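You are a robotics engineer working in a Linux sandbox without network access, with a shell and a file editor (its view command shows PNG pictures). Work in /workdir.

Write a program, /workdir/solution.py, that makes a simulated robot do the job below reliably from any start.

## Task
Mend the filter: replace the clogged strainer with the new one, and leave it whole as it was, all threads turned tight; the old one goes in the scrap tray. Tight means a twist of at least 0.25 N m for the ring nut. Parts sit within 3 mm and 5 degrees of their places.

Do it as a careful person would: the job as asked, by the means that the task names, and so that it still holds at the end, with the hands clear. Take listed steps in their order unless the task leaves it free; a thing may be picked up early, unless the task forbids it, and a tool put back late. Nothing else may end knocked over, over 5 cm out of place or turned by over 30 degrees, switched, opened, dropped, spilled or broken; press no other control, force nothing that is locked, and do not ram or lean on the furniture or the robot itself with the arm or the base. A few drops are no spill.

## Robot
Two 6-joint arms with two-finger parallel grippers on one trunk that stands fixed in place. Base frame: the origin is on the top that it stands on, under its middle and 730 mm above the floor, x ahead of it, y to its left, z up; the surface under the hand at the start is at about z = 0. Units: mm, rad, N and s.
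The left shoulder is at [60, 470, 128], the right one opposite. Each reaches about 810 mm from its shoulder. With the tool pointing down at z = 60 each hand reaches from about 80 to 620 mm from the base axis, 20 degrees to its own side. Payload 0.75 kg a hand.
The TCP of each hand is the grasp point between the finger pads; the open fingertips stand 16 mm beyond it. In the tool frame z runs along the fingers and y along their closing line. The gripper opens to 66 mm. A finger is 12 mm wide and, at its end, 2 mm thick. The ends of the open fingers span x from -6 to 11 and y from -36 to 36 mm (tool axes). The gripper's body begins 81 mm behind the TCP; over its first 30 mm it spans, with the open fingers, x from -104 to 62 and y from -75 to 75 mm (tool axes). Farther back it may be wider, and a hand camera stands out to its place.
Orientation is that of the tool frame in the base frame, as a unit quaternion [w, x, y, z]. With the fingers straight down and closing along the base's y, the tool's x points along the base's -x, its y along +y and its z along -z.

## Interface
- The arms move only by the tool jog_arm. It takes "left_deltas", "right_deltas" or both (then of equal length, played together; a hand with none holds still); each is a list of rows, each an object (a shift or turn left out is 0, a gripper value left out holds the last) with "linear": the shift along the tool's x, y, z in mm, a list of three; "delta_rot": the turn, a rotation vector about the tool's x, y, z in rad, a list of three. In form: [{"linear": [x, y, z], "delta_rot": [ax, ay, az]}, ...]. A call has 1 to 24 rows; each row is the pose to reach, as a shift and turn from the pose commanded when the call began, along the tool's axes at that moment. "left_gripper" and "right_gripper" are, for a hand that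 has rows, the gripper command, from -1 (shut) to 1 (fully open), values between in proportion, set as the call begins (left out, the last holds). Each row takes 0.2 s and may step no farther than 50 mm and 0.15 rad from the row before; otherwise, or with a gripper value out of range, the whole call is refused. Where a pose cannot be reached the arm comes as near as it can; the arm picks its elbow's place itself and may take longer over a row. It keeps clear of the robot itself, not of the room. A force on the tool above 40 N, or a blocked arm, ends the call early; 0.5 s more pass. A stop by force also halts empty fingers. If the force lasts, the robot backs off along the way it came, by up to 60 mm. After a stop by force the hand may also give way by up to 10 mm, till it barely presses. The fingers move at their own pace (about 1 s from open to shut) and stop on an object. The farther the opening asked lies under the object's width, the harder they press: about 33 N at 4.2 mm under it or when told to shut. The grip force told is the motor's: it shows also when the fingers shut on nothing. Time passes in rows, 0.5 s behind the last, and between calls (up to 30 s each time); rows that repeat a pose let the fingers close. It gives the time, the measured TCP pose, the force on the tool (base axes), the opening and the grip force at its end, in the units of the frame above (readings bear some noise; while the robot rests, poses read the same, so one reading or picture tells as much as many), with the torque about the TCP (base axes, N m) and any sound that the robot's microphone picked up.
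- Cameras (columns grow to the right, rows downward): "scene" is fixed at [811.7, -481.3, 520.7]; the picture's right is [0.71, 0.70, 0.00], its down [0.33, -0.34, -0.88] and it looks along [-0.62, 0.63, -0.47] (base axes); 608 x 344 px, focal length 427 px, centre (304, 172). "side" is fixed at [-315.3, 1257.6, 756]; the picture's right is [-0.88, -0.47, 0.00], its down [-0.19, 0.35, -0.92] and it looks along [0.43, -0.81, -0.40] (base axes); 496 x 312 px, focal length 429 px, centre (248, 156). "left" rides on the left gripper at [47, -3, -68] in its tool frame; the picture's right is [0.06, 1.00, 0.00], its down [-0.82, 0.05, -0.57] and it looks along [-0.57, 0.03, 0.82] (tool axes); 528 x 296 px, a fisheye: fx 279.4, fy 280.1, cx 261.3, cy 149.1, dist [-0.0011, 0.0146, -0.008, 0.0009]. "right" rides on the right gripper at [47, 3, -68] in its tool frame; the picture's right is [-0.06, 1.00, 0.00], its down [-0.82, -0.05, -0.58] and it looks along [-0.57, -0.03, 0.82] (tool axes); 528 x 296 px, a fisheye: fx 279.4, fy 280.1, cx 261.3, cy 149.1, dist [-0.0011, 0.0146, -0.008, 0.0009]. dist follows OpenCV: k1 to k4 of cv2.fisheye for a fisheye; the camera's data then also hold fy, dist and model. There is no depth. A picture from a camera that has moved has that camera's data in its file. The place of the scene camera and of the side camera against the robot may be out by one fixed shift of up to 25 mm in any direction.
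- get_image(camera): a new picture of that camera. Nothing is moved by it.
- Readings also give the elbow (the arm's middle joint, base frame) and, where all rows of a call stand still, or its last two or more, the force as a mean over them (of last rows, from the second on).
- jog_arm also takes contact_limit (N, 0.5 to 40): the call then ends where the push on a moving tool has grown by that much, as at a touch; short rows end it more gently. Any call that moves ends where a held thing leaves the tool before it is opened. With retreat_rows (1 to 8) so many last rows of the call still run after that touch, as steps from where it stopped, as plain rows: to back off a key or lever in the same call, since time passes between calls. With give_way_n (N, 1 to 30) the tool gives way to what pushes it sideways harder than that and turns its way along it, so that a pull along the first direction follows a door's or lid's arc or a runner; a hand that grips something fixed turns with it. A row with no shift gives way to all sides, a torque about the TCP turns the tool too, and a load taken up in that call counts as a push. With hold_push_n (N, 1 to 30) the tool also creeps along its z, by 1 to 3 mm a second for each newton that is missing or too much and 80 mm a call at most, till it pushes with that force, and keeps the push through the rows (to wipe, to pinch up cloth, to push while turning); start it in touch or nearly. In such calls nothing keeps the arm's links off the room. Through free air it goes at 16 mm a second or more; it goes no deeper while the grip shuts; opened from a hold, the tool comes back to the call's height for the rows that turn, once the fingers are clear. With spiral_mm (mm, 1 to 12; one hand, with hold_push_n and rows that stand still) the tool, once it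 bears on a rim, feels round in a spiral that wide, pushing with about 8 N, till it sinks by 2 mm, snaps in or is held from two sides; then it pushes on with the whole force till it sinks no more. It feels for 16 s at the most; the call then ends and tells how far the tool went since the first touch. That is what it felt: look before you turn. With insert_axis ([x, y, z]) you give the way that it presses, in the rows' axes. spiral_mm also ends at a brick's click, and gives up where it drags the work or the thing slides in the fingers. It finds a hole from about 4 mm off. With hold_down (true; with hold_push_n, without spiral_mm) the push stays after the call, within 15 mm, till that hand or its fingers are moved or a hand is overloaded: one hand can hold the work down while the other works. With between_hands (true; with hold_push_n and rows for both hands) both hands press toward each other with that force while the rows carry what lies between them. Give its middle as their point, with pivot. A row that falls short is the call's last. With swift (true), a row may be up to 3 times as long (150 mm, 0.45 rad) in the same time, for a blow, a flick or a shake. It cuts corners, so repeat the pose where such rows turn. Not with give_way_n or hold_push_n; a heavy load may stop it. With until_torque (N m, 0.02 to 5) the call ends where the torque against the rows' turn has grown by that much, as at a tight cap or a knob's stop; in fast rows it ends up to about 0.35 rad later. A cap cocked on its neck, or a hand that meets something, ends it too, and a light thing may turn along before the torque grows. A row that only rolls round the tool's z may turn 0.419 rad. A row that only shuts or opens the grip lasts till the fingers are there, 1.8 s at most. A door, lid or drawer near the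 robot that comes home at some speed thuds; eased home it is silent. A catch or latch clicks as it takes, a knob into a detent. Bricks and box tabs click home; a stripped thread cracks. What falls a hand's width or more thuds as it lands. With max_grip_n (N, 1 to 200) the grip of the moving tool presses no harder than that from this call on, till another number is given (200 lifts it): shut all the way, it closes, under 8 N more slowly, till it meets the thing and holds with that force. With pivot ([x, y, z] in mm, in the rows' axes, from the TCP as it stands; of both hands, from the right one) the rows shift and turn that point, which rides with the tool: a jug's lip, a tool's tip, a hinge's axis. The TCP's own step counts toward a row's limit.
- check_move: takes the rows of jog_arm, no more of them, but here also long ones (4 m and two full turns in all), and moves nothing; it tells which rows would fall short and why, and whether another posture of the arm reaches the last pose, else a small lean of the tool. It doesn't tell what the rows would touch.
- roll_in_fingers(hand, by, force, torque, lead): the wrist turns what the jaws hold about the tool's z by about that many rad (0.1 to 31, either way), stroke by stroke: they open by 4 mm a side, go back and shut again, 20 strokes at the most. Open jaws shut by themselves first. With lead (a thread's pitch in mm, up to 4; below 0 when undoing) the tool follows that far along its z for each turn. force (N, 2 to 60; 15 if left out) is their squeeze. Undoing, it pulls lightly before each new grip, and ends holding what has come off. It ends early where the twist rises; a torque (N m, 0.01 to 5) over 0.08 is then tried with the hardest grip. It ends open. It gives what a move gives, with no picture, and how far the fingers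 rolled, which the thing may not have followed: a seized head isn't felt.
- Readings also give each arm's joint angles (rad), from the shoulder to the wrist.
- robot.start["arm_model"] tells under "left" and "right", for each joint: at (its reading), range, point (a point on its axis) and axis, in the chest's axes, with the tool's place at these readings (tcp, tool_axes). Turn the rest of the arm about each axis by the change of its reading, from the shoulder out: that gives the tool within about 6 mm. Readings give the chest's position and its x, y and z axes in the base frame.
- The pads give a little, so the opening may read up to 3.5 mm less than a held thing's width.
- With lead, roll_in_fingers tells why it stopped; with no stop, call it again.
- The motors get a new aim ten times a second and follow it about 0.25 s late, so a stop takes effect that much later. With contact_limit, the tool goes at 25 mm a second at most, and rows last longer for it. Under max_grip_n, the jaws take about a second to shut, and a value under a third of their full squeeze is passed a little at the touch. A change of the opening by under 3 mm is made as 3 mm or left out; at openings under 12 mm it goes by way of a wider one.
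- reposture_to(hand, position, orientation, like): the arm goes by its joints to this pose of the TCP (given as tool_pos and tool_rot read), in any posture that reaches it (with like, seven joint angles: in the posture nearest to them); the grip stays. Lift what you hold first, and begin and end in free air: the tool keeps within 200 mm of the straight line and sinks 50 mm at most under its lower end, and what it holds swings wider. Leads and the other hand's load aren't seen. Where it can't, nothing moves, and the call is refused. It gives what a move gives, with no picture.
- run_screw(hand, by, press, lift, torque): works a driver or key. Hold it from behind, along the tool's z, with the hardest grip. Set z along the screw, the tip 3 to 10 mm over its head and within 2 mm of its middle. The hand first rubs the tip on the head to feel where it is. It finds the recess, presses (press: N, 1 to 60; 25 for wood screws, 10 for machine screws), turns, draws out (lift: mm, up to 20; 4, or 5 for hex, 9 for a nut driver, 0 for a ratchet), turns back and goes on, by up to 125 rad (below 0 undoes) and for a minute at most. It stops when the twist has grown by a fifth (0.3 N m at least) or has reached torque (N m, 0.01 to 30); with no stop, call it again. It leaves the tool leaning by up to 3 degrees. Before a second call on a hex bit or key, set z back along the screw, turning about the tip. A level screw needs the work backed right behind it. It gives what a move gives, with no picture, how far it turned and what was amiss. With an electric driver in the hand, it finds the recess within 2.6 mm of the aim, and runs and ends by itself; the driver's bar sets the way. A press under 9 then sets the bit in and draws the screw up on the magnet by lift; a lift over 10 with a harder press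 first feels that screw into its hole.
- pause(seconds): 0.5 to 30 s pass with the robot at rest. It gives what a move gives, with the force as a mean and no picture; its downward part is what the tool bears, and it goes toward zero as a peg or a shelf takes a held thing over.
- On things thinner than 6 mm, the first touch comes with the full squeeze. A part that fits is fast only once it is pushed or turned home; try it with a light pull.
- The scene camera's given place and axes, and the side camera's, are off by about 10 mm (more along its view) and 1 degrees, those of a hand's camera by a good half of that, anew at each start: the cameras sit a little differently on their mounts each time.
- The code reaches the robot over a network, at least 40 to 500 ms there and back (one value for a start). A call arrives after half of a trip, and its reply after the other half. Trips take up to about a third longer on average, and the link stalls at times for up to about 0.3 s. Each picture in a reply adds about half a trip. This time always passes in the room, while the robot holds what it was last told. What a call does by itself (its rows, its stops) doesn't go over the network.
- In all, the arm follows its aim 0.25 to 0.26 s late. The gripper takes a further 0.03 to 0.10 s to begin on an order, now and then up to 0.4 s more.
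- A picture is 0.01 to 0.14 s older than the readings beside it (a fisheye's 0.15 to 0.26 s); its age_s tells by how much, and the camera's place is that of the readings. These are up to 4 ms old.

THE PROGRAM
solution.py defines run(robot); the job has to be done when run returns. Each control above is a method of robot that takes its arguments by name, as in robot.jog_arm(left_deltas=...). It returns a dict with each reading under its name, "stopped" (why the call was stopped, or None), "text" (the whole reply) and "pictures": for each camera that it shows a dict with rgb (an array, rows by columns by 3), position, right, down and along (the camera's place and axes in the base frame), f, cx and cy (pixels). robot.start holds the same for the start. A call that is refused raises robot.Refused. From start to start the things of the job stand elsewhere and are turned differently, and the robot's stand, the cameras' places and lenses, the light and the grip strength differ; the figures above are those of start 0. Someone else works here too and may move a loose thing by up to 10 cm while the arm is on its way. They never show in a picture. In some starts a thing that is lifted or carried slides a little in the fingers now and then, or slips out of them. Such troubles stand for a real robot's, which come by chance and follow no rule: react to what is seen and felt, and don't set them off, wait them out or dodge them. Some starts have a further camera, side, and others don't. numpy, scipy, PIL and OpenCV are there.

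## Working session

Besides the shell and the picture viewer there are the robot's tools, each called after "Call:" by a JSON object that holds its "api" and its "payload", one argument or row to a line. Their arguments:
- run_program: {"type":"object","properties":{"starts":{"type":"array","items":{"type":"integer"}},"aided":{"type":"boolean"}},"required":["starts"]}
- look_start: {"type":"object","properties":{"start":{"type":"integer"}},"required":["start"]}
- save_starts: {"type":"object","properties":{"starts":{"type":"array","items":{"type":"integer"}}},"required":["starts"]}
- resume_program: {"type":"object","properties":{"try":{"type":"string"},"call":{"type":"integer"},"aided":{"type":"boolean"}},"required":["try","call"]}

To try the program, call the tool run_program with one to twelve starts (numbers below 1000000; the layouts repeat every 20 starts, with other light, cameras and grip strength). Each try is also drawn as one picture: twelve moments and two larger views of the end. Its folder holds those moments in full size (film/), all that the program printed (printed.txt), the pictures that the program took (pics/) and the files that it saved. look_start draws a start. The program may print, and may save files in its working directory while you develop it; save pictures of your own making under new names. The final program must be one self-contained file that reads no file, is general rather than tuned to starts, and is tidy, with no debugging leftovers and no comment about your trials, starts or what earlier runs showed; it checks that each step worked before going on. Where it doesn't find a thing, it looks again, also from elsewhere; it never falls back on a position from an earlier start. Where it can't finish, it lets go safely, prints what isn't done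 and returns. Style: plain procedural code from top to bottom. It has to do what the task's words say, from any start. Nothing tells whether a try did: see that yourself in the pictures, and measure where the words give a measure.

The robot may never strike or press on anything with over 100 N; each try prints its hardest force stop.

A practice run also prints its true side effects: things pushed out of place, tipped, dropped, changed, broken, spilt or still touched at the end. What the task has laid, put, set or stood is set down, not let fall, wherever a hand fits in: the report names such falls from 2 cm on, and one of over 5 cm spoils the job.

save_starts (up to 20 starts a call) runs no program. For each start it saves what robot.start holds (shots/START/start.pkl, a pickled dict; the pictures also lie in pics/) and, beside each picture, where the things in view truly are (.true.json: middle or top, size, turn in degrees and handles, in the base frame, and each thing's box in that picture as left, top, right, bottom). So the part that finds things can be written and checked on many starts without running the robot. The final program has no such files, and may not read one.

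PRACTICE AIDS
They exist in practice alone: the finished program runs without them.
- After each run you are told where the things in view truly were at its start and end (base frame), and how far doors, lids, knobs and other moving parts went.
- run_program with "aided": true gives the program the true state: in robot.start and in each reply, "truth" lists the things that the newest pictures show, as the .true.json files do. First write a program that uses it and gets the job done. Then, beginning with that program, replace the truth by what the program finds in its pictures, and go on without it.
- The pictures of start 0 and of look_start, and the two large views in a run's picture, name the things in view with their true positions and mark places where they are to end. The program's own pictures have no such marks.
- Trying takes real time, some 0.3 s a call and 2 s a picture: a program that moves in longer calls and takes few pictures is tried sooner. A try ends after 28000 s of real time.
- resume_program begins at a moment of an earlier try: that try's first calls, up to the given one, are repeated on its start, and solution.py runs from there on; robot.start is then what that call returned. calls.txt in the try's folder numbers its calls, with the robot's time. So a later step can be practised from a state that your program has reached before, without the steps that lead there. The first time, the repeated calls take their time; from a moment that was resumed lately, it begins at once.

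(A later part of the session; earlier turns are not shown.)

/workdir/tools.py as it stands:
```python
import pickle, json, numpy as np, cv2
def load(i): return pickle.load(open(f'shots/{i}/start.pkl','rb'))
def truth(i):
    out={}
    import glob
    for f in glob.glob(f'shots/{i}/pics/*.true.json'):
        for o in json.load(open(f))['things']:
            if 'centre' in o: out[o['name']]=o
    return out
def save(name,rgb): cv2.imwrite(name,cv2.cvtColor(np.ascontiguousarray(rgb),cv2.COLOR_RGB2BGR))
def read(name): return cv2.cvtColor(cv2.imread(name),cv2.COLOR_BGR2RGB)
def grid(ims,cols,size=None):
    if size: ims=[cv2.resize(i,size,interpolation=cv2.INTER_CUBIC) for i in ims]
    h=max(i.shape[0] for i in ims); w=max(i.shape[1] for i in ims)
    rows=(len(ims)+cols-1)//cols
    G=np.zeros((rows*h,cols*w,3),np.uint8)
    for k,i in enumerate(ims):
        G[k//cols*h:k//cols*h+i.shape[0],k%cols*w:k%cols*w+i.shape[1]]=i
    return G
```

Call:
{"api": "run_program", "payload": {
  "starts": [0],
  "aided": true
}}

```text
start 0: the program ran to its end; ended at 30 s after 28 calls; force stops 0; side effects: none; picture: runs/002_start0/film.png
truly, at the start (base frame, mm): strainer middle [297.0, 187.0, 40.0], turned -54.0 degrees; swirl cap middle [375.0, 20.0, 132.0], turned -90.0 degrees; filter bowl middle [375.0, 20.0, 109.0], turned -90.0 degrees; ring nut middle [375.0, 20.0, 67.0], turned -90.0 degrees; clogged strainer middle [375.0, 20.0, 101.0], turned -90.0 degrees; scrap tray top [415.0, -195.0, 16.0], turned -90.0 degrees; filter head middle [375.0, 20.0, 49.0], turned -90.0 degrees; scrap tray middle [415.0, -195.0, 26.0], turned -90.0 degrees; water filter job board middle [355.0, 20.0, 10.0], turned -90.0 degrees; leaflet middle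 [637.0, 20.0, 133.0], turned -90.0 degrees
truly, at the end (base frame, mm): strainer middle [297.0, 187.0, 40.0], turned -54.0 degrees; swirl cap middle [375.0, 20.0, 132.0], turned -90.0 degrees; filter bowl middle [375.0, 20.0, 109.0], turned -90.0 degrees; ring nut middle [375.0, 20.0, 67.0], turned -90.0 degrees; clogged strainer middle [375.0, 20.0, 101.0], turned -90.0 degrees; scrap tray top [415.0, -195.0, 16.0], turned -90.0 degrees; filter head middle [375.0, 20.0, 49.0], turned -90.0 degrees; scrap tray middle [415.0, -195.0, 26.0], turned -90.0 degrees; water filter job board middle [355.0, 20.0, 10.0], turned -90.0 degrees; leaflet middle [637.0, 20.0, 133.0], turned -90.0 degrees
truth', 'pictures'])
right cmd [325.  20. 265.] err [  6.3 -68.7   4. ] [ 0.1 -0.1  0.3] F [-3.3, -4.2, -0.9] [0.17, -0.16, 0.0] None []
taken
dict_keys(['stopped', 'text', 'taken', 'truth', 'pictures'])
right cmd [375.  20. 230.] err [-18.3 -71.7  20. ] [ 0.   0.  -0.1] F [-1.0, -1.3, 1.9] [-0.25, 0.04, -0.08] None []
right cmd [375.  20. 190.] err [-17.3 -69.3   8.1] [-1.   0.7  0.1] F [14.4, 18.6, 6.0] [-0.34, 0.11, -0.02] None []
right cmd [315.  20. 230.] err [-16.9 -67.4   9.1] [-0.8  0.5  0.3] F [9.5, 17.3, 5.4] [0.21, -0.14, -0.03] None []
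right cmd [265.  20. 160.] err [-19.9 -69.7  10.7] [-1.2  0.4  0.4] F [2.1, 14.4, 1.6] [-0.22, 0.16, -0.16] None []
right cmd [295.  20.  90.] err [-17.8 -71.   21.8] [ 0.2 -0.1 -0.2] F [0.1, 0.6, 4.0] [-0.05, 0.11, -0.15] None []
right cmd [265.  20. 160.] err [-19.7 -71.6   6.4] [-1.6 -0.1  0.3] F [0.2, 1.0, -6.4] [0.22, -0.13, 0.17] None []
right cmd [315.  20. 260.] err [-20.1 -70.7  17.7] [-0.2 -0.1 -0. ] F [-6.1, -13.4, -8.4] [0.19, -0.23, 0.04] None []
right cmd [485. -60. 230.] err [-20.6 -71.1  17.8] [-0.1  0.5 -0. ] F [-7.4, -6.7, -3.2] [-0.09, 0.24, -0.1] None []
right cmd [485.  70. 230.] err [ -19.8 -122.2   14.4] [-0.5  0.6  0.3] F [-5.3, -6.8, -2.8] [0.24, -0.04, 0.13] None []
right cmd [435.  20. 300.] err [ -15.7 -119.4    6.9] [-0.9  0.7  0.2] F [13.2, 15.7, 8.7] [0.28, -0.08, 0.16] None []
right cmd [325.  20. 265.] err [ -16.  -120.7   10. ] [-0.8  0.3  0.1] F [9.1, 14.6, 6.5] [0.18, -0.28, -0.02] None []
right cmd [325.  20. 265.] err [ -16.6 -121.1    9.5] [-0.9  0.5  0.1] F [9.2, 14.1, 7.8] [-0.01, -0.13, -0.02] None []
right cmd [325.  20. 265.] err [ -17.  -121.6    9.4] [-0.9  0.6  0.1] F [10.6, 15.1, 7.8] [-0.26, 0.08, -0.02] None []
clock: 29.8
left_tool_pos: [300.1, 329.8, 279.8]
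left_tool_rot: [-0.002, 0.0, 1.0, -0.001]
left_wrist_force: [2.4, -2.6, 1.1]
left_mean force: [2.36, -1.46, 0.62]
left_moment: [0.04, -0.08, 0.03]
left_width: 66.1
left_grip_force: 0.0
left_joint angles: [0.524, -0.253, 0.0, 1.67, 0.005, 1.73, 0.525]
left_elbow: [44.8, 478.9, 433.1]
right_tool_pos: [307.9, -101.7, 274.5]
right_tool_rot: [-0.004, -0.001, 1.0, -0.008]
right_wrist_force: [9.2, 14.6, 6.4]
right_mean force: [9.6, 14.19, 7.63]
right_moment: [-0.26, 0.05, -0.01]
right_width: 0.0
right_grip_force: 25.4
right_joint angles: [0.979, 0.354, 0.0, 0.929, 0.0, 1.878, 0.976]
right_elbow: [149.1, -336.9, 389.0]
chest position: [-0.1, 0.2, 128.1]
chest axes: [[1.0, 0.0, 0.0], [0.0, 1.0, 0.0], [0.0, 0.0, 1.0]]
```

```bash
cd /workdir; ls runs runs/002_start0 runs/002_start0/pics; head -c 6000 runs/002_start0/printed.txt | cut -c1-600; head -20 runs/002_start0/calls.txt | cut -c1-300
```

```text
runs:
002_start0

runs/002_start0:
calls.txt
film
film.png
log.pkl
pics
printed.txt
solution.py

runs/002_start0/pics:
000_left.json
000_left.png
000_right.json
000_right.png
000_scene.json
000_scene.png
000_side.json
000_side.png
003_right.json
003_right.png
006_right.json
006_right.png
008_right.json
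008_right.png
009_scene.json
009_scene.png
012_right.json
012_right.png
015_right.json
015_right.png
016_scene.json
016_scene.png
021_right.json
021_right.png
023_right.json
023_right.png
025_right.json
025_right.png
029_right.json
029_right.png
032_right.json
032_right.png
[{'name': 'strainer', 'centre': [297.0, 187.0, 40.0], 'size': [30.0, 30.0, 55.0], 'yaw': -54.0, 'tilt': 0, 'foot_top_z': [12.0, 67.0]}, {'name': 'swirl cap', 'centre': [375.0, 20.0, 132.0], 'size': [32.0, 32.0, 24.0], 'yaw': -90.0, 'tilt': 0, 'foot_top_z': [120.0, 144.0]}, {'name': 'filter bowl', 'centre': [375.0, 20.0, 109.0], 'size': [50.0, 50.0, 84.0], 'yaw': -90.0, 'tilt': 0, 'foot_top_z': [67.0, 151.0]}, {'name': 'ring nut', 'centre': [375.0, 20.0, 67.0], 'size': [58.0, 58.0, 21.0], 'yaw': -90.0, 'tilt': 0, 'foot_top_z': [57.0, 78.0]}, {'name': 'clogged strainer', 'centre': [375.0, 20.0, 
left cmd [300. 330. 280.] err [ 2.2 -1.3 -0.3] [-0.1  0.2  0. ] F [7.4, -4.3, 3.4] [-0.05, -0.37, 0.06] None []
clock: 2.6
left_tool_pos: [302.2, 328.7, 279.7]
left_tool_rot: [-0.002, 0.0, 1.0, -0.001]
left_wrist_force: [7.4, -4.3, 3.4]
left_mean force: [6.55, -4.29, 3.59]
left_moment: [-0.05, -0.37, 0.06]
left_width: 66.1
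left_grip_force: 0.0
left_joint angles: [0.525, -0.248, 0.0, 1.665, 0.003, 1.726, 0.525]
left_elbow: [46.1, 477.9, 432.9]
right_tool_pos: [337.5, -102.5, 265.7]
right_tool_rot: [-0.005, -0.003, 1.0, -0.007]
right_wrist_force: [-6.2, -8.1, -5.7]
right_mean force: [-6.37, -8.82, -5.98]
right_moment: [0.18, -0.04, -0.01]
right_width: 66.1
right_grip_force: 0.0
right_joint angles: [0.925, 0.422, 0.0, 0.85, 0.002, 1.887, 0.92]
right_elbow: [167.0, -328.1, 377.0]
left joints allow a turn about the tool's z of: [3.491, -2.443]
chest position: [-0.1, 0.2, 128.1]
chest axes: [[1.0, 0.0, 0.0], [0.0, 1.0, 0.0], [0.0, 0.0, 1.0]]
dict_keys(['stopped', 'text', 'clock', 'left_tool_pos', 'left_tool_rot', 'left_wrist_force', 'left_mean force', 'left_moment', 'left_width', 'left_grip_force', 'left_joint angles', 'left_elbow', 'right_tool_pos', 'right_tool_rot', 'right_wrist_force', 'right_mean force', 'right_moment', 'right_width', 'right_grip_force', 'right_joint angles', 'right_elbow', "left joints allow a turn about the tool's z of", 'chest position', 'chest axes', 'truth', 'pictures'])
right cmd [325.  20. 265.] err [  6.3 -68.7   4. ] [ 0.1 -0.1  0.3] F [-3.3, -4.2, -0.9] [0.17, -0.16, 0.0] None []
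taken
dict_keys(['stopped', 'text', 'taken', 'truth', 'pictures'])
right cmd [375.  20. 230.] err [-18.3 -71.7  20. ] [ 0.   0.  -0.1] F [-1.0, -1.3, 1.9] [-0.25, 0.04, -0.08] None []
right cmd [375.  20. 190.] err [-17.3 -69.3   8.1] [-1.   0.7  0.1] F [14.4, 18.6, 6.0] [-0.34, 0.11, -0.02] None []
right cmd [315.  20. 230.] err [-16.9 -67.4   9.1] [-0.8  0.5  0.3] F [9.5, 17.3, 5.4] [0.21, -0.14, -0.03] None []
right cmd [265.  20. 160.] err [-19.9 -69.7  10.7] [-1.2  0.4  0.4] F [2.1, 14.4, 1.6] [-0.22, 0.16, -0.16] None []
right cmd [295.  20.  90.] err [-17.8 -71.   21.8] [ 0.2 -0.1 -0.2] F [0.1, 0.6, 4.0] [-0.05, 0.11, -0.15] None []
right cmd [265.  20. 160.] err [-19.7 -71.6   6.4] [-1.6 -0.1  0.3] F [0.2, 1.0, -6.4] [0.22, -0.13, 0.17] None []
right cmd [315.  20. 260.] err [-20.1 -70.7  17.7] [-0.2 -0.1 -0. ] F [-6.1, -13.4, -8.4] [0.19, -0.23, 0.04] None []
right cmd [485. -60. 230.] err [-20.6 -71.1  17.8] [-0.1  0.5 -0. ] F [-7.4, -6.7, -3.2] [-0.09, 0.24, -0.1] None []
right cmd [485.  70. 230.] err [ -19.8 -122.2   14.4] [-0.5  0.6  0.3] F [-5.3, -6.8, -2.8] [0.24, -0.04, 0.13] None []
right cmd [435.  20. 300.] err [ -15.7 -119.4    6.9] [-0.9  0.7  0.2] F [13.2, 15.7, 8.7] [0.28, -0.08, 0.16] None []
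right cmd [325.  20. 265.] err [ -16.  -120.7   10. ] [-0.8  0.3  0.1] F [9.1, 14.6, 6.5] [0.18, -0.28, -0.02] None []
right cmd [325.  20. 265.] err [ -16.6 -121.1    9.5] [-0.9  0.5  0.1] F [9.2, 14.1, 7.8] [-0.01, -0.13, -0.02] None []
right cmd [325.  20. 265.] err [ -17.  -121.6    9.4] [-0.9  0.6  0.1] F [10.6, 15.1, 7.8] [-0.26, 0.08, -0.02] None []
clock: 29.8
left_tool_pos: [300.1, 329.8, 279.8]
left_tool_rot: [-0.002, 0.0, 1.0, -0.001]
left_wrist_force: [2.4, -2.6, 1.1]
left_mean force: [2.36, -1.46, 0.62]
left_moment: [0.04, -0.08, 0.03]
left_width: 66.1
left_grip_force: 0.0
left_joint angles: [0.524, -0.253, 0.0, 1.67, 0.005, 1.73, 0.525]
left_elbow: [44.8, 478.9, 433.1]
right_tool_pos: [307.9, -101.7, 274.5]
right_tool_rot: [-0.004, -0.001, 1.0, -0.008]
right_wrist_force: [9.2, 14.6, 6.4]
right_mean force: [9.6, 14.19, 7.63]
right_moment: [-0.26, 0.05, -0.01]
right_width: 0.0
right_grip_force: 25.4
right_joint angles: [0.979, 0.354, 0.0, 0.929, 0.0, 1.878, 0.976]
right_elbow: [149.1, -336.9, 389.0]
chest position: [-0.1, 0.2, 128.1]
chest axes: [[1.0, 0.0, 0.0], [0.0, 1.0, 0.0], [0.0, 0.0, 1.0]]
1 2.6 s jog_arm
2 3.9 s jog_arm
3 4.0 s get_image
4 5.1 s jog_arm
5 5.2 s get_image
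6 6.7 s jog_arm
7 6.8 s get_image
8 6.9 s get_image
9 8.6 s jog_arm
10 10.6 s jog_arm
11 10.7 s get_image
12 12.5 s jog_arm
13 12.6 s get_image
14 12.8 s get_image
15 14.6 s jog_arm
16 16.6 s jog_arm
17 19.2 s jog_arm
18 19.3 s get_image
19 20.8 s jog_arm
20 20.9 s get_image
```

View /workdir/runs/002_start0/film.png

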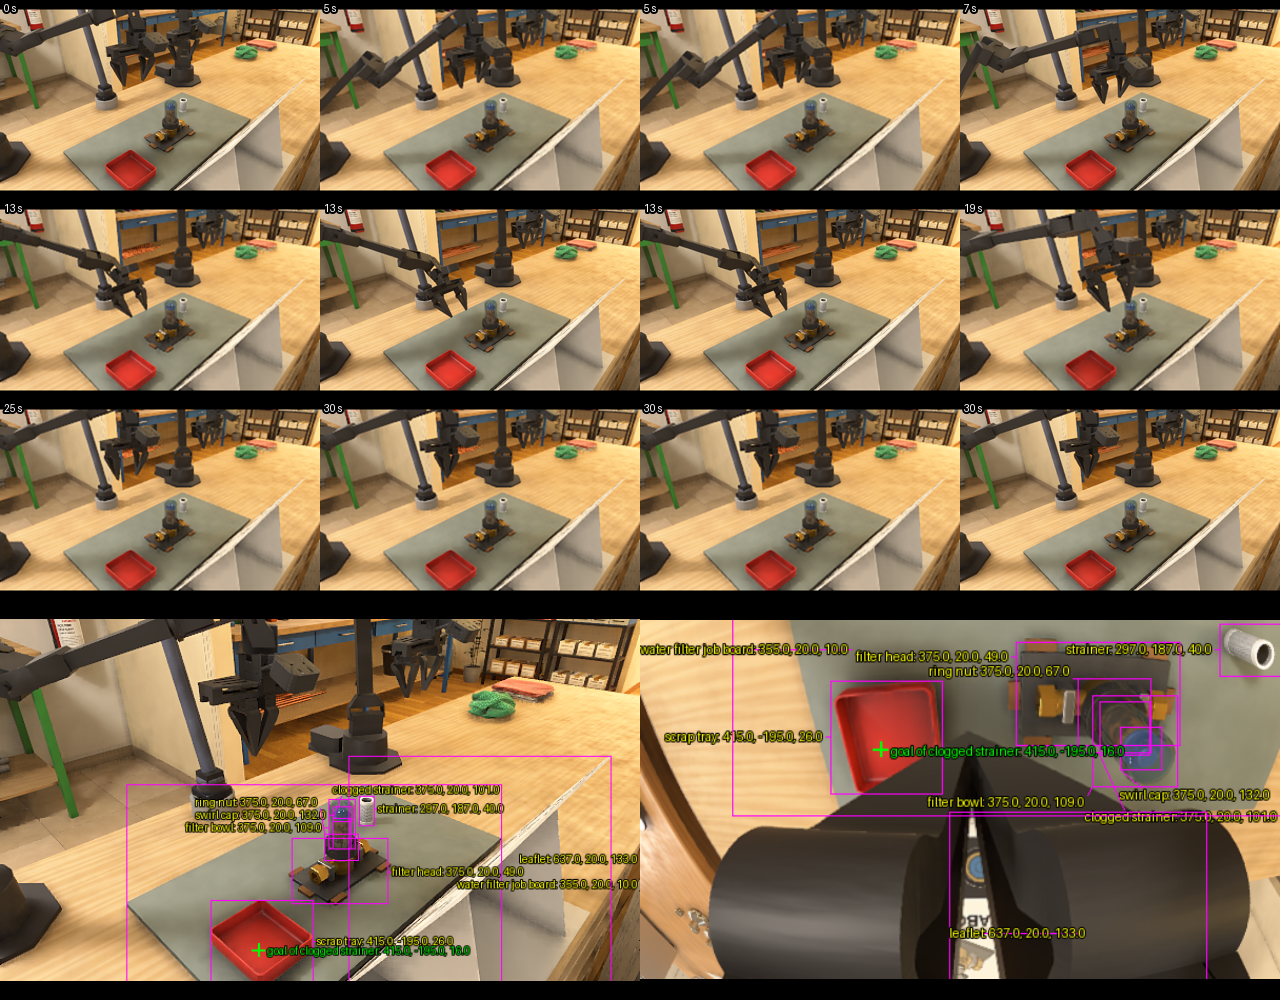

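```bash
cd /workdir; python3 -c "
from tools import *
import glob
f=['runs/002_start0/pics/%s_right.png'%k for k in ('008','012','015','021','023','025')]
save('v/a.png',grid([read(x) for x in f],2,(950,533)))
"
```

```text
(no output)
```

View /workdir/v/a.png

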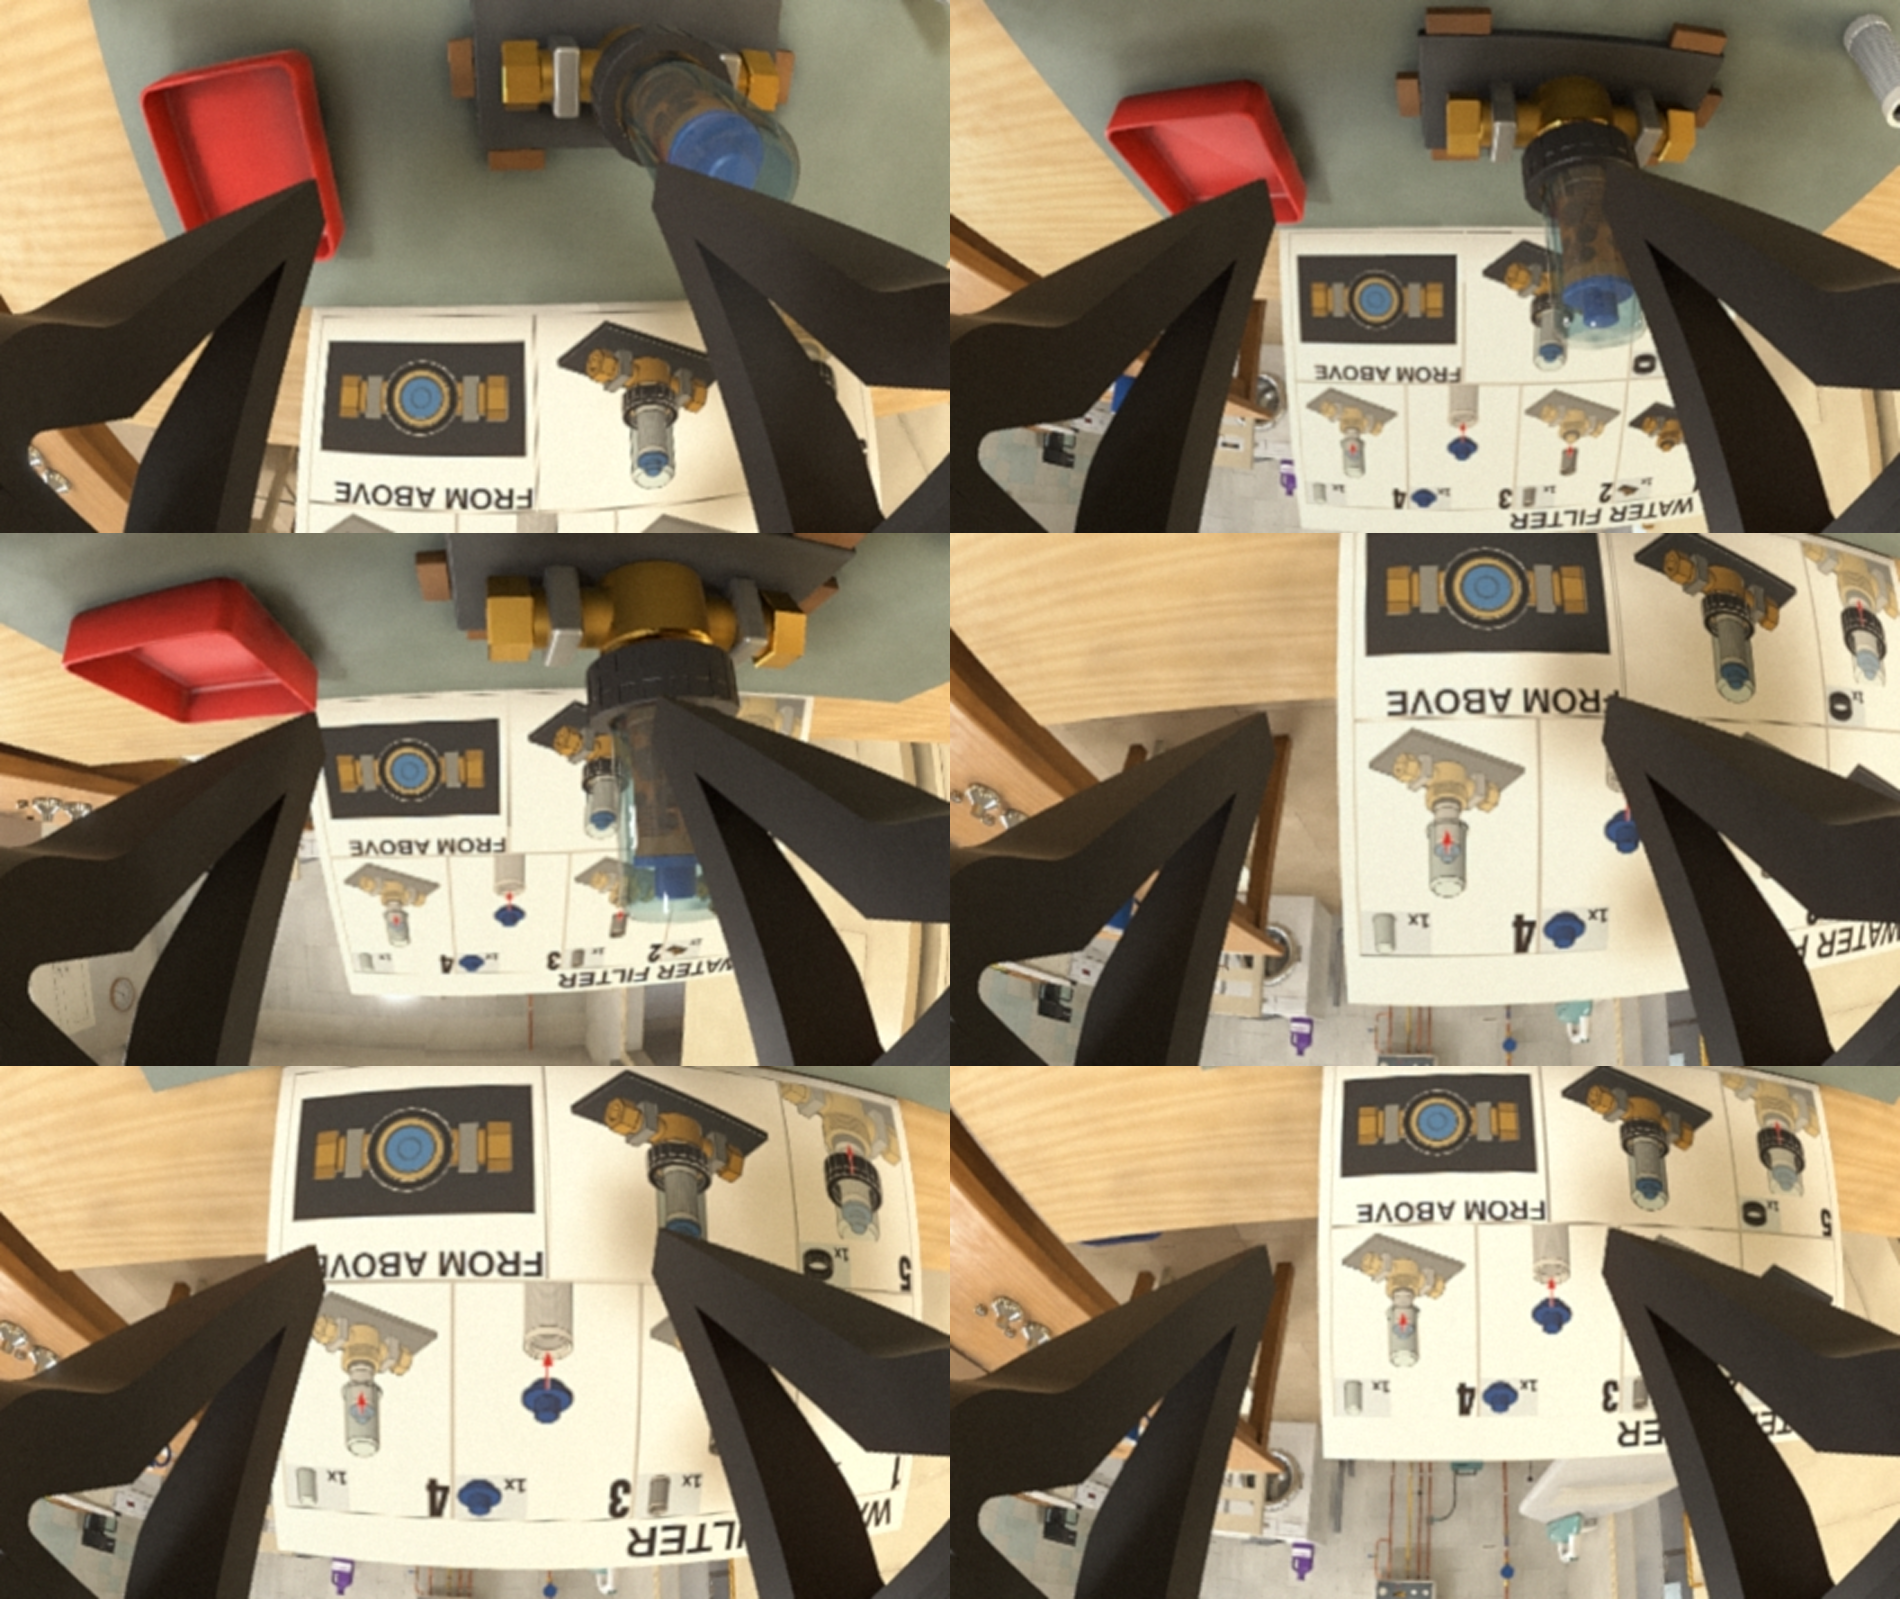

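```bash
cd /workdir
cat > base.py <<'EOF'
import numpy as np, pickle, cv2
from scipy.spatial.transform import Rotation as Rot
def quat(q): return Rot.from_quat([q[1],q[2],q[3],q[0]]).as_matrix()
DOWN=np.array([[-1.,0,0],[0,1,0],[0,0,-1]])
def rv(v): return Rot.from_rotvec(v).as_matrix()
def Rz(a): return rv([0,0,a])
def Ry(a): return rv([0,a,0])
SH={'left':np.array([60,470,128.]),'right':np.array([60,-470,128.])}
def orient(h,p,tilt,roll=0):
    az=np.arctan2(p[1]-SH[h][1],p[0]-SH[h][0])
    return Rz(az)@Ry(-np.radians(tilt))@DOWN@Rz(np.radians(roll))
def stretch(h,p,R): return np.linalg.norm(np.array(p)-200*R[:,2]-SH[h])
EOF
cat base.py > solution.py; cat >> solution.py <<'EOF'
LOG=[]
def run(robot):
    s=robot.start
    cmd={h:[np.array(s[h+'_tool_pos']),quat(s[h+'_tool_rot'])] for h in('left','right')}
    last=[s]
    def move(h,p,R,step=25,**kw):
        p=np.array(p,float)
        if stretch(h,p,R)>598: print('too far',h,p,stretch(h,p,R)); return None
        p0,R0=cmd[h]
        d=R0.T@(p-p0); w=Rot.from_matrix(R0.T@R).as_rotvec()
        n=int(max(1,np.ceil(np.linalg.norm(d)/step),np.ceil(np.linalg.norm(w)/0.14)))
        if n>22:
            move(h,(p+p0)/2,R0@rv(w/2),step); return move(h,p,R,step,**kw)
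        rows=[{'linear':list(d*min(k,n)/n),'delta_rot':list(w*min(k,n)/n)} for k in range(1,n+3)]
        r=robot.jog_arm(**{h+'_deltas':rows},**kw)
        cmd[h]=[p,R]
        e=Rot.from_matrix(quat(r[h+'_tool_rot'])@R.T).as_rotvec()
        print(h,'cmd',np.round(p),'err',np.round(np.array(r[h+'_tool_pos'])-p,1),np.round(np.degrees(e),1),'F',r[h+'_wrist_force'],r['stopped'])
        last[0]=r
        return r
    def pic(h):
        a=robot.pause(seconds=0.5)
        r=robot.get_image(camera=h); LOG.append(dict(hand=h,read={k:v for k,v in a.items() if k not in('truth','text')},pic=r['pictures'][h],truth=r.get('truth'),cmd=list(cmd[h])))
    T={o['name']:o for o in s['truth'] if 'centre' in o}
    F=np.array(T['ring nut']['centre']); F[2]=0
    def park(h):
        p=[300,350*(1 if h=='left' else -1),280]; move(h,p,orient(h,p,0))
    park('left'); park('right')
    for h in ('left','right'):
        u=F-SH[h]; u[2]=0; D=np.linalg.norm(u); u/=D; v=np.array([-u[1],u[0],0])
        def at(r,t,z,tilt,roll):
            p=F+u*r+v*t+[0,0,z]
            if move(h,p,orient(h,p,tilt,roll)): pic(h)
        at(-120,0,260,0,0)
        at(-60,0,240,10,0)
        at(-20,0,200,20,0)
        at(-70,0,190,0,0)
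        at(-100,0,120,20,0)
        at(-80,0,95,35,0)
        at(-100,0,190,20,0)
        for roll in (45,90,130,165):
            at(-30,0,205,22,roll)
        at(0,0,195,35,165)
        at(-30,0,240,30,90)
        at(-30,0,240,30,0)
        for roll in (-45,-90,-130,-165):
            at(-30,0,205,22,roll)
        at(-30,0,240,30,-90)
        at(-60,0,240,20,0)
        for g in (0.6,0.2,-0.2,-0.6,-1,1):
            move(h,*cmd[h],**{h+'_gripper':g}); robot.pause(seconds=0.5); pic(h)
        park(h)
    pickle.dump(dict(log=LOG,start=s),open('log.pkl','wb'))
EOF
```

```text
(no output)
```

Call:
{"api": "run_program", "payload": {
  "starts": [0,4],
  "aided": true
}}

```text
start 0: the program ran to its end; ended at 197 s after 172 calls; force stops 0; side effects: none; picture: runs/003_start0/film.png
truly, at the start (base frame, mm): strainer middle [297.0, 187.0, 40.0], turned -54.0 degrees; swirl cap middle [375.0, 20.0, 132.0], turned -90.0 degrees; filter bowl middle [375.0, 20.0, 109.0], turned -90.0 degrees; ring nut middle [375.0, 20.0, 67.0], turned -90.0 degrees; clogged strainer middle [375.0, 20.0, 101.0], turned -90.0 degrees; scrap tray top [415.0, -195.0, 16.0], turned -90.0 degrees; filter head middle [375.0, 20.0, 49.0], turned -90.0 degrees; scrap tray middle [415.0, -195.0, 26.0], turned -90.0 degrees; water filter job board middle [355.0, 20.0, 10.0], turned -90.0 degrees; leaflet middle [637.0, 20.0, 133.0], turned -90.0 degrees
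truly, at the end (base frame, mm): strainer middle [297.0, 187.0, 40.0], turned -54.0 degrees; swirl cap middle [375.0, 20.0, 132.0], turned -90.0 degrees; filter bowl middle [375.0, 20.0, 109.0], turned -90.0 degrees; ring nut middle [375.0, 20.0, 67.0], turned -90.0 degrees; clogged strainer middle [375.0, 20.0, 101.0], turned -90.0 degrees; scrap tray top [415.0, -195.0, 16.0], turned -90.0 degrees; scrap tray middle [415.0, -195.0, 26.0], turned -90.0 degrees; filter head middle [375.0, 20.0, 49.0], turned -90.0 degrees; water filter job board middle [355.0, 20.0, 10.0], turned -90.0 degrees
[ 1.  -1.  -0.7] [-0.7  0.  -0. ] F [7.0, -4.5, 2.4] None
right cmd [310. -81. 260.] err [-1.3 -1.1  1.2] [ 0.4 -0.4 -0.1] F [-7.2, -13.1, -8.9] None
right cmd [343. -30. 240.] err [-2.6 -1.3  1.9] [-0.3  0.1 -0.1] F [-8.0, -12.1, -5.4] None
right cmd [364.   3. 200.] err [-0.8  1.6 -0.8] [-0.3  0.2 -0. ] F [5.3, 8.1, 4.4] None
right cmd [337. -39. 190.] err [-1.6 -0.4  1.5] [ 0.2 -0.3 -0. ] F [-7.8, -12.0, -5.5] None
right cmd [321. -64. 120.] err [-0.8  1.6 -6.4] [-1.   0.5  0. ] F [7.4, 11.8, 0.9] None
right cmd [332. -47.  95.] err [-0.9  0.7 -6.3] [-0.8  0.2  0.2] F [6.7, 10.8, -1.7] None
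right cmd [321. -64. 190.] err [-0.5 -1.7 -8.1] [-0.7  0.3 -0.1] F [-0.8, -2.1, -5.7] None
right cmd [359.  -5. 205.] err [-0.4 -1.7  0.3] [-0.2 -0.1 -0. ] F [-7.2, -13.2, -5.3] None
right cmd [359.  -5. 205.] err [-0.2 -0.8  0.7] [ 0.   0.  -0.2] F [-1.8, -2.6, 0.4] None
right cmd [359.  -5. 205.] err [-0.6 -1.2  0.4] [-0.3  0.   0.3] F [-2.8, -4.2, -0.3] None
right cmd [359.  -5. 205.] err [-0.3 -1.   0.5] [-0.2  0.   0.2] F [-3.4, -4.4, -0.1] None
right cmd [375.  20. 195.] err [ 0.1  1.3 -9.5] [-0.9  0.7  0.2] F [9.5, 15.0, 2.7] None
right cmd [359.  -5. 240.] err [  1.8   0.2 -13.3] [-0.9  1.  -0.5] F [3.3, 3.5, -4.6] None
right cmd [359.  -5. 240.] err [  0.7   1.1 -10.1] [-0.9  0.5 -0.3] F [3.0, 3.9, -4.4] None
right cmd [359.  -5. 205.] err [-0.4 -1.8  1.9] [ 0.1  0.1 -0.3] F [-7.4, -12.9, -4.7] None
right cmd [359.  -5. 205.] err [ 0.2 -1.6  1.2] [ 0.1  0.1 -0.5] F [-4.5, -6.8, -3.0] None
right cmd [359.  -5. 205.] err [ 0.3 -1.6  1.1] [-0.  -0.  -0.6] F [-4.8, -8.4, -2.7] None
right cmd [359.  -5. 205.] err [ 0.3 -1.4  1.2] [-0.1 -0.1 -0.5] F [-7.4, -10.3, -5.6] None
right cmd [359.  -5. 240.] err [ 2.4  0.5 -9. ] [-0.9  0.3  0.2] F [9.6, 13.5, 4.5] None
right cmd [343. -30. 240.] err [-1.1 -0.4 -3.5] [-0.6  0.   0. ] F [-2.1, -3.7, -4.6] None
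right cmd [343. -30. 240.] err [-1.5 -0.3 -2.3] [-0.5  0.2  0.1] F [-3.1, -3.9, -4.1] None
right cmd [343. -30. 240.] err [-1.6  0.1 -1.7] [-0.4  0.1  0.1] F [-2.3, -2.8, -2.1] None
right cmd [343. -30. 240.] err [-1.7  0.3 -1.5] [-0.3  0.3  0.1] F [1.8, 4.3, 2.2] None
right cmd [343. -30. 240.] err [-1.4 -0.  -1.3] [-0.3  0.2  0.1] F [-2.6, -4.5, -3.7] None
right cmd [343. -30. 240.] err [-1.3  0.4 -1.4] [-0.1  0.1  0.1] F [4.6, 7.9, 4.2] None
right cmd [343. -30. 240.] err [-1.3  0.1 -1.6] [-0.3  0.2  0.1] F [2.8, 4.3, 1.4] None
right cmd [ 300. -350.  280.] err [ 0.2  1.1 -1.2] [0.8 0.1 0. ] F [7.4, 4.0, 4.1] None

start 4: the program ran to its end; ended at 203 s after 172 calls; force stops 0; side effects: none; picture: runs/003_start4/film.png
truly, at the start (base frame, mm): strainer middle [230.0, 219.0, 40.0], turned -7.0 degrees; swirl cap middle [275.0, 20.0, 132.0], turned -90.0 degrees; filter bowl middle [275.0, 20.0, 109.0], turned -90.0 degrees; ring nut middle [275.0, 20.0, 67.0], turned -90.0 degrees; clogged strainer middle [275.0, 20.0, 101.0], turned -90.0 degrees; scrap tray top [315.0, -195.0, 16.0], turned -90.0 degrees; scrap tray middle [315.0, -195.0, 26.0], turned -90.0 degrees; filter head middle [275.0, 20.0, 49.0], turned -90.0 degrees; water filter job board middle [255.0, 20.0, 10.0], turned -90.0 degrees; leaflet middle [537.0, 20.0, 133.0], turned -90.0 degrees
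truly, at the end (base frame, mm): strainer middle [230.0, 219.0, 40.0], turned -7.0 degrees; swirl cap middle [275.0, 20.0, 132.0], turned -90.0 degrees; filter bowl middle [275.0, 20.0, 109.0], turned -90.0 degrees; ring nut middle [275.0, 20.0, 67.0], turned -90.0 degrees; clogged strainer middle [275.0, 20.0, 101.0], turned -90.0 degrees; scrap tray top [315.0, -195.0, 16.0], turned -90.0 degrees; scrap tray middle [315.0, -195.0, 26.0], turned -90.0 degrees; filter head middle [275.0, 20.0, 49.0], turned -90.0 degrees; water filter job board middle [255.0, 20.0, 10.0], turned -90.0 degrees; leaflet middle [537.0, 20.0, 133.0], turned -90.0 degrees
280.] err [ 0.1 -0.6 -3.1] [-0.6  0.4 -0. ] F [5.5, -3.4, 1.6] None
right cmd [227. -90. 260.] err [-0.2 -0.7  0.5] [-0.  -0.4 -0.1] F [-5.7, -10.0, -7.2] None
right cmd [251. -35. 240.] err [-1.9 -3.5  0.3] [-0.5 -0.2 -0.2] F [-3.4, -10.5, -3.5] None
right cmd [267.   2. 200.] err [-0.8 -0.1  5.2] [ 0.1 -0.3 -0.1] F [0.1, 1.8, 4.2] None
right cmd [247. -44. 190.] err [-0.1 -0.9  1.2] [-0.1 -0.3  0.2] F [-6.0, -11.5, -5.4] None
right cmd [235. -72. 120.] err [ 1.3  0.3 -5. ] [-0.9  0.   0. ] F [5.1, 10.0, -0.9] None
right cmd [243. -53.  95.] err [ 1.   0.5 -1.8] [-0.4  0.1  0.1] F [4.6, 7.9, -0.3] None
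right cmd [235. -72. 190.] err [ 0.1 -2.7 -8.3] [-1.   0.3 -0.2] F [0.9, 0.4, -6.8] None
right cmd [263.  -7. 205.] err [ 0.3 -1.8  0. ] [-0.3 -0.1  0.1] F [-4.3, -10.9, -4.9] None
right cmd [263.  -7. 205.] err [ 0.3 -1.1 -0.2] [-0.2 -0.2  0. ] F [-1.3, -3.3, 0.2] None
right cmd [263.  -7. 205.] err [-0.2 -1.2 -0.3] [-0.3 -0.1 -0. ] F [-2.0, -3.3, -0.6] None
right cmd [263.  -7. 205.] err [-0.  -1.2 -0.4] [-0.3 -0.1 -0. ] F [1.4, 2.5, 1.8] None
right cmd [275.  20. 195.] err [ 0.2 -1.1 -9.5] [-1.2  0.3 -0.1] F [5.4, 14.0, 1.3] None
right cmd [263.  -7. 240.] err [  1.5   0.6 -12. ] [-1.3  0.5 -0.7] F [1.4, 2.2, -5.8] None
right cmd [263.  -7. 240.] err [ 0.7 -0.4 -8.6] [-1.2  0.3 -0.3] F [0.7, 1.7, -4.3] None
right cmd [263.  -7. 205.] err [ 1.  -2.8  0.4] [-0.3 -0.1 -0.3] F [-4.5, -10.3, -5.4] None
right cmd [263.  -7. 205.] err [ 1.  -1.6  0.5] [-0.1 -0.1 -0.3] F [-1.6, -5.9, -2.1] None
right cmd [263.  -7. 205.] err [ 0.6 -1.9  0.3] [-0.2  0.  -0.5] F [0.1, -0.1, 1.9] None
right cmd [263.  -7. 205.] err [ 0.9 -1.6  0.3] [-0.2 -0.2 -0.5] F [0.2, -0.7, 1.6] None
right cmd [263.  -7. 240.] err [ 1.8 -0.2 -7.4] [-0.8  0.2  0. ] F [5.9, 12.7, 3.8] None
right cmd [251. -35. 240.] err [-1.3 -0.4 -5.3] [-0.7 -0.1  0.2] F [-0.2, -0.4, -5.0] None
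right cmd [251. -35. 240.] err [-1.  -0.8 -4.4] [-0.7 -0.1  0.2] F [-1.4, -3.1, -5.3] None
right cmd [251. -35. 240.] err [-0.9 -0.6 -3.8] [-0.5 -0.1  0.2] F [-0.8, -3.2, -3.0] None
right cmd [251. -35. 240.] err [-0.7 -0.5 -3.1] [-0.5 -0.3  0.2] F [-0.6, -1.1, -2.3] None
right cmd [251. -35. 240.] err [-0.8 -0.5 -1.8] [-0.4 -0.2 -0.2] F [0.4, 0.9, 0.4] None
right cmd [251. -35. 240.] err [-1.1 -0.8 -1.6] [-0.5 -0.1 -0. ] F [-3.8, -7.2, -5.6] None
right cmd [251. -35. 240.] err [-0.6  0.  -0.7] [-0.2 -0.1 -0.1] F [0.9, 1.3, 1.1] None
right cmd [ 300. -350.  280.] err [ 2.4  0.4 -1.7] [0.6 0.3 0.1] F [5.7, 3.5, 1.0] None
```

```bash
cd /workdir; cat >> tools.py <<'EOF'
def project(pic,P,pose=None):
    """world points -> pixels. pose=(position,Rcam) overrides the given one"""
    if pose is None: pose=(pic['position'],np.stack([pic['right'],pic['down'],pic['along']],1))
    c=(np.asarray(P,float)-pose[0])@pose[1]
    if pic.get('model')=='fisheye':
        r=np.hypot(c[...,0],c[...,1])+1e-9; t=np.arctan2(r,c[...,2]); k=pic['dist']; t2=t*t
        s=t*(1+t2*(k[0]+t2*(k[1]+t2*(k[2]+t2*k[3]))))/r
        return np.stack([pic['f']*s*c[...,0]+pic['cx'],pic['fy']*s*c[...,1]+pic['cy']],-1)
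    return np.stack([pic['f']*c[...,0]/c[...,2]+pic['cx'],pic['f']*c[...,1]/c[...,2]+pic['cy']],-1)
def rays(pic,uv):
    uv=np.asarray(uv,float)
    x=(uv[...,0]-pic['cx'])/pic['f']; y=(uv[...,1]-pic['cy'])/pic.get('fy',pic['f'])
    if pic.get('model')=='fisheye':
        td=np.hypot(x,y)+1e-12; t=td.copy(); k=pic['dist']
        for _ in range(8):
            t2=t*t; t=td/(1+t2*(k[0]+t2*(k[1]+t2*(k[2]+t2*k[3]))))
        return np.stack([np.sin(t)*x/td,np.sin(t)*y/td,np.cos(t)],-1)
    d=np.stack([x,y,np.ones_like(x)],-1); return d/np.linalg.norm(d,axis=-1,keepdims=True)
def circ(c,r,z,n=60):
    a=np.linspace(0,2*np.pi,n); return np.stack([c[0]+r*np.cos(a),c[1]+r*np.sin(a),np.full(n,z)],1)
def rect(c,sx,sy,z,n=20):
    k=np.array([[-1,-1],[1,-1],[1,1],[-1,1],[-1,-1]])*[sx/2,sy/2]+c[:2]
    P=np.concatenate([np.linspace(k[i],k[i+1],n) for i in range(4)])
    return np.c_[P,np.full(len(P),z)]
def draw(im,uv,col=(0,255,0),s=1):
    cv2.polylines(im,[np.round((np.clip(uv,-5000,5000)*s+(s-1)/2)*16).astype(np.int32)],False,col,1,cv2.LINE_AA,4)
def label(im,t): cv2.putText(im,str(t),(4,16),0,0.55,(255,0,255),2); return im
EOF
python3 -c "
from tools import *
L=pickle.load(open('runs/003_start0/log.pkl','rb'))['log']
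print(len(L))
ims=[]
F=np.array([375,20.])
for k,l in enumerate(L[:20]):
    p=l['pic']; im=p['rgb'].copy()
    for P in (circ(F,29,78),circ(F,21,151),rect(F,90,160,18),rect(F+[40,-215],120,100,40),rect(F+[-20,0],360,620,12)): draw(im,project(p,P))
    ims.append(label(im,k))
save('v/a.png',grid(ims,4,(480,269)))
"
```

```text
52
```

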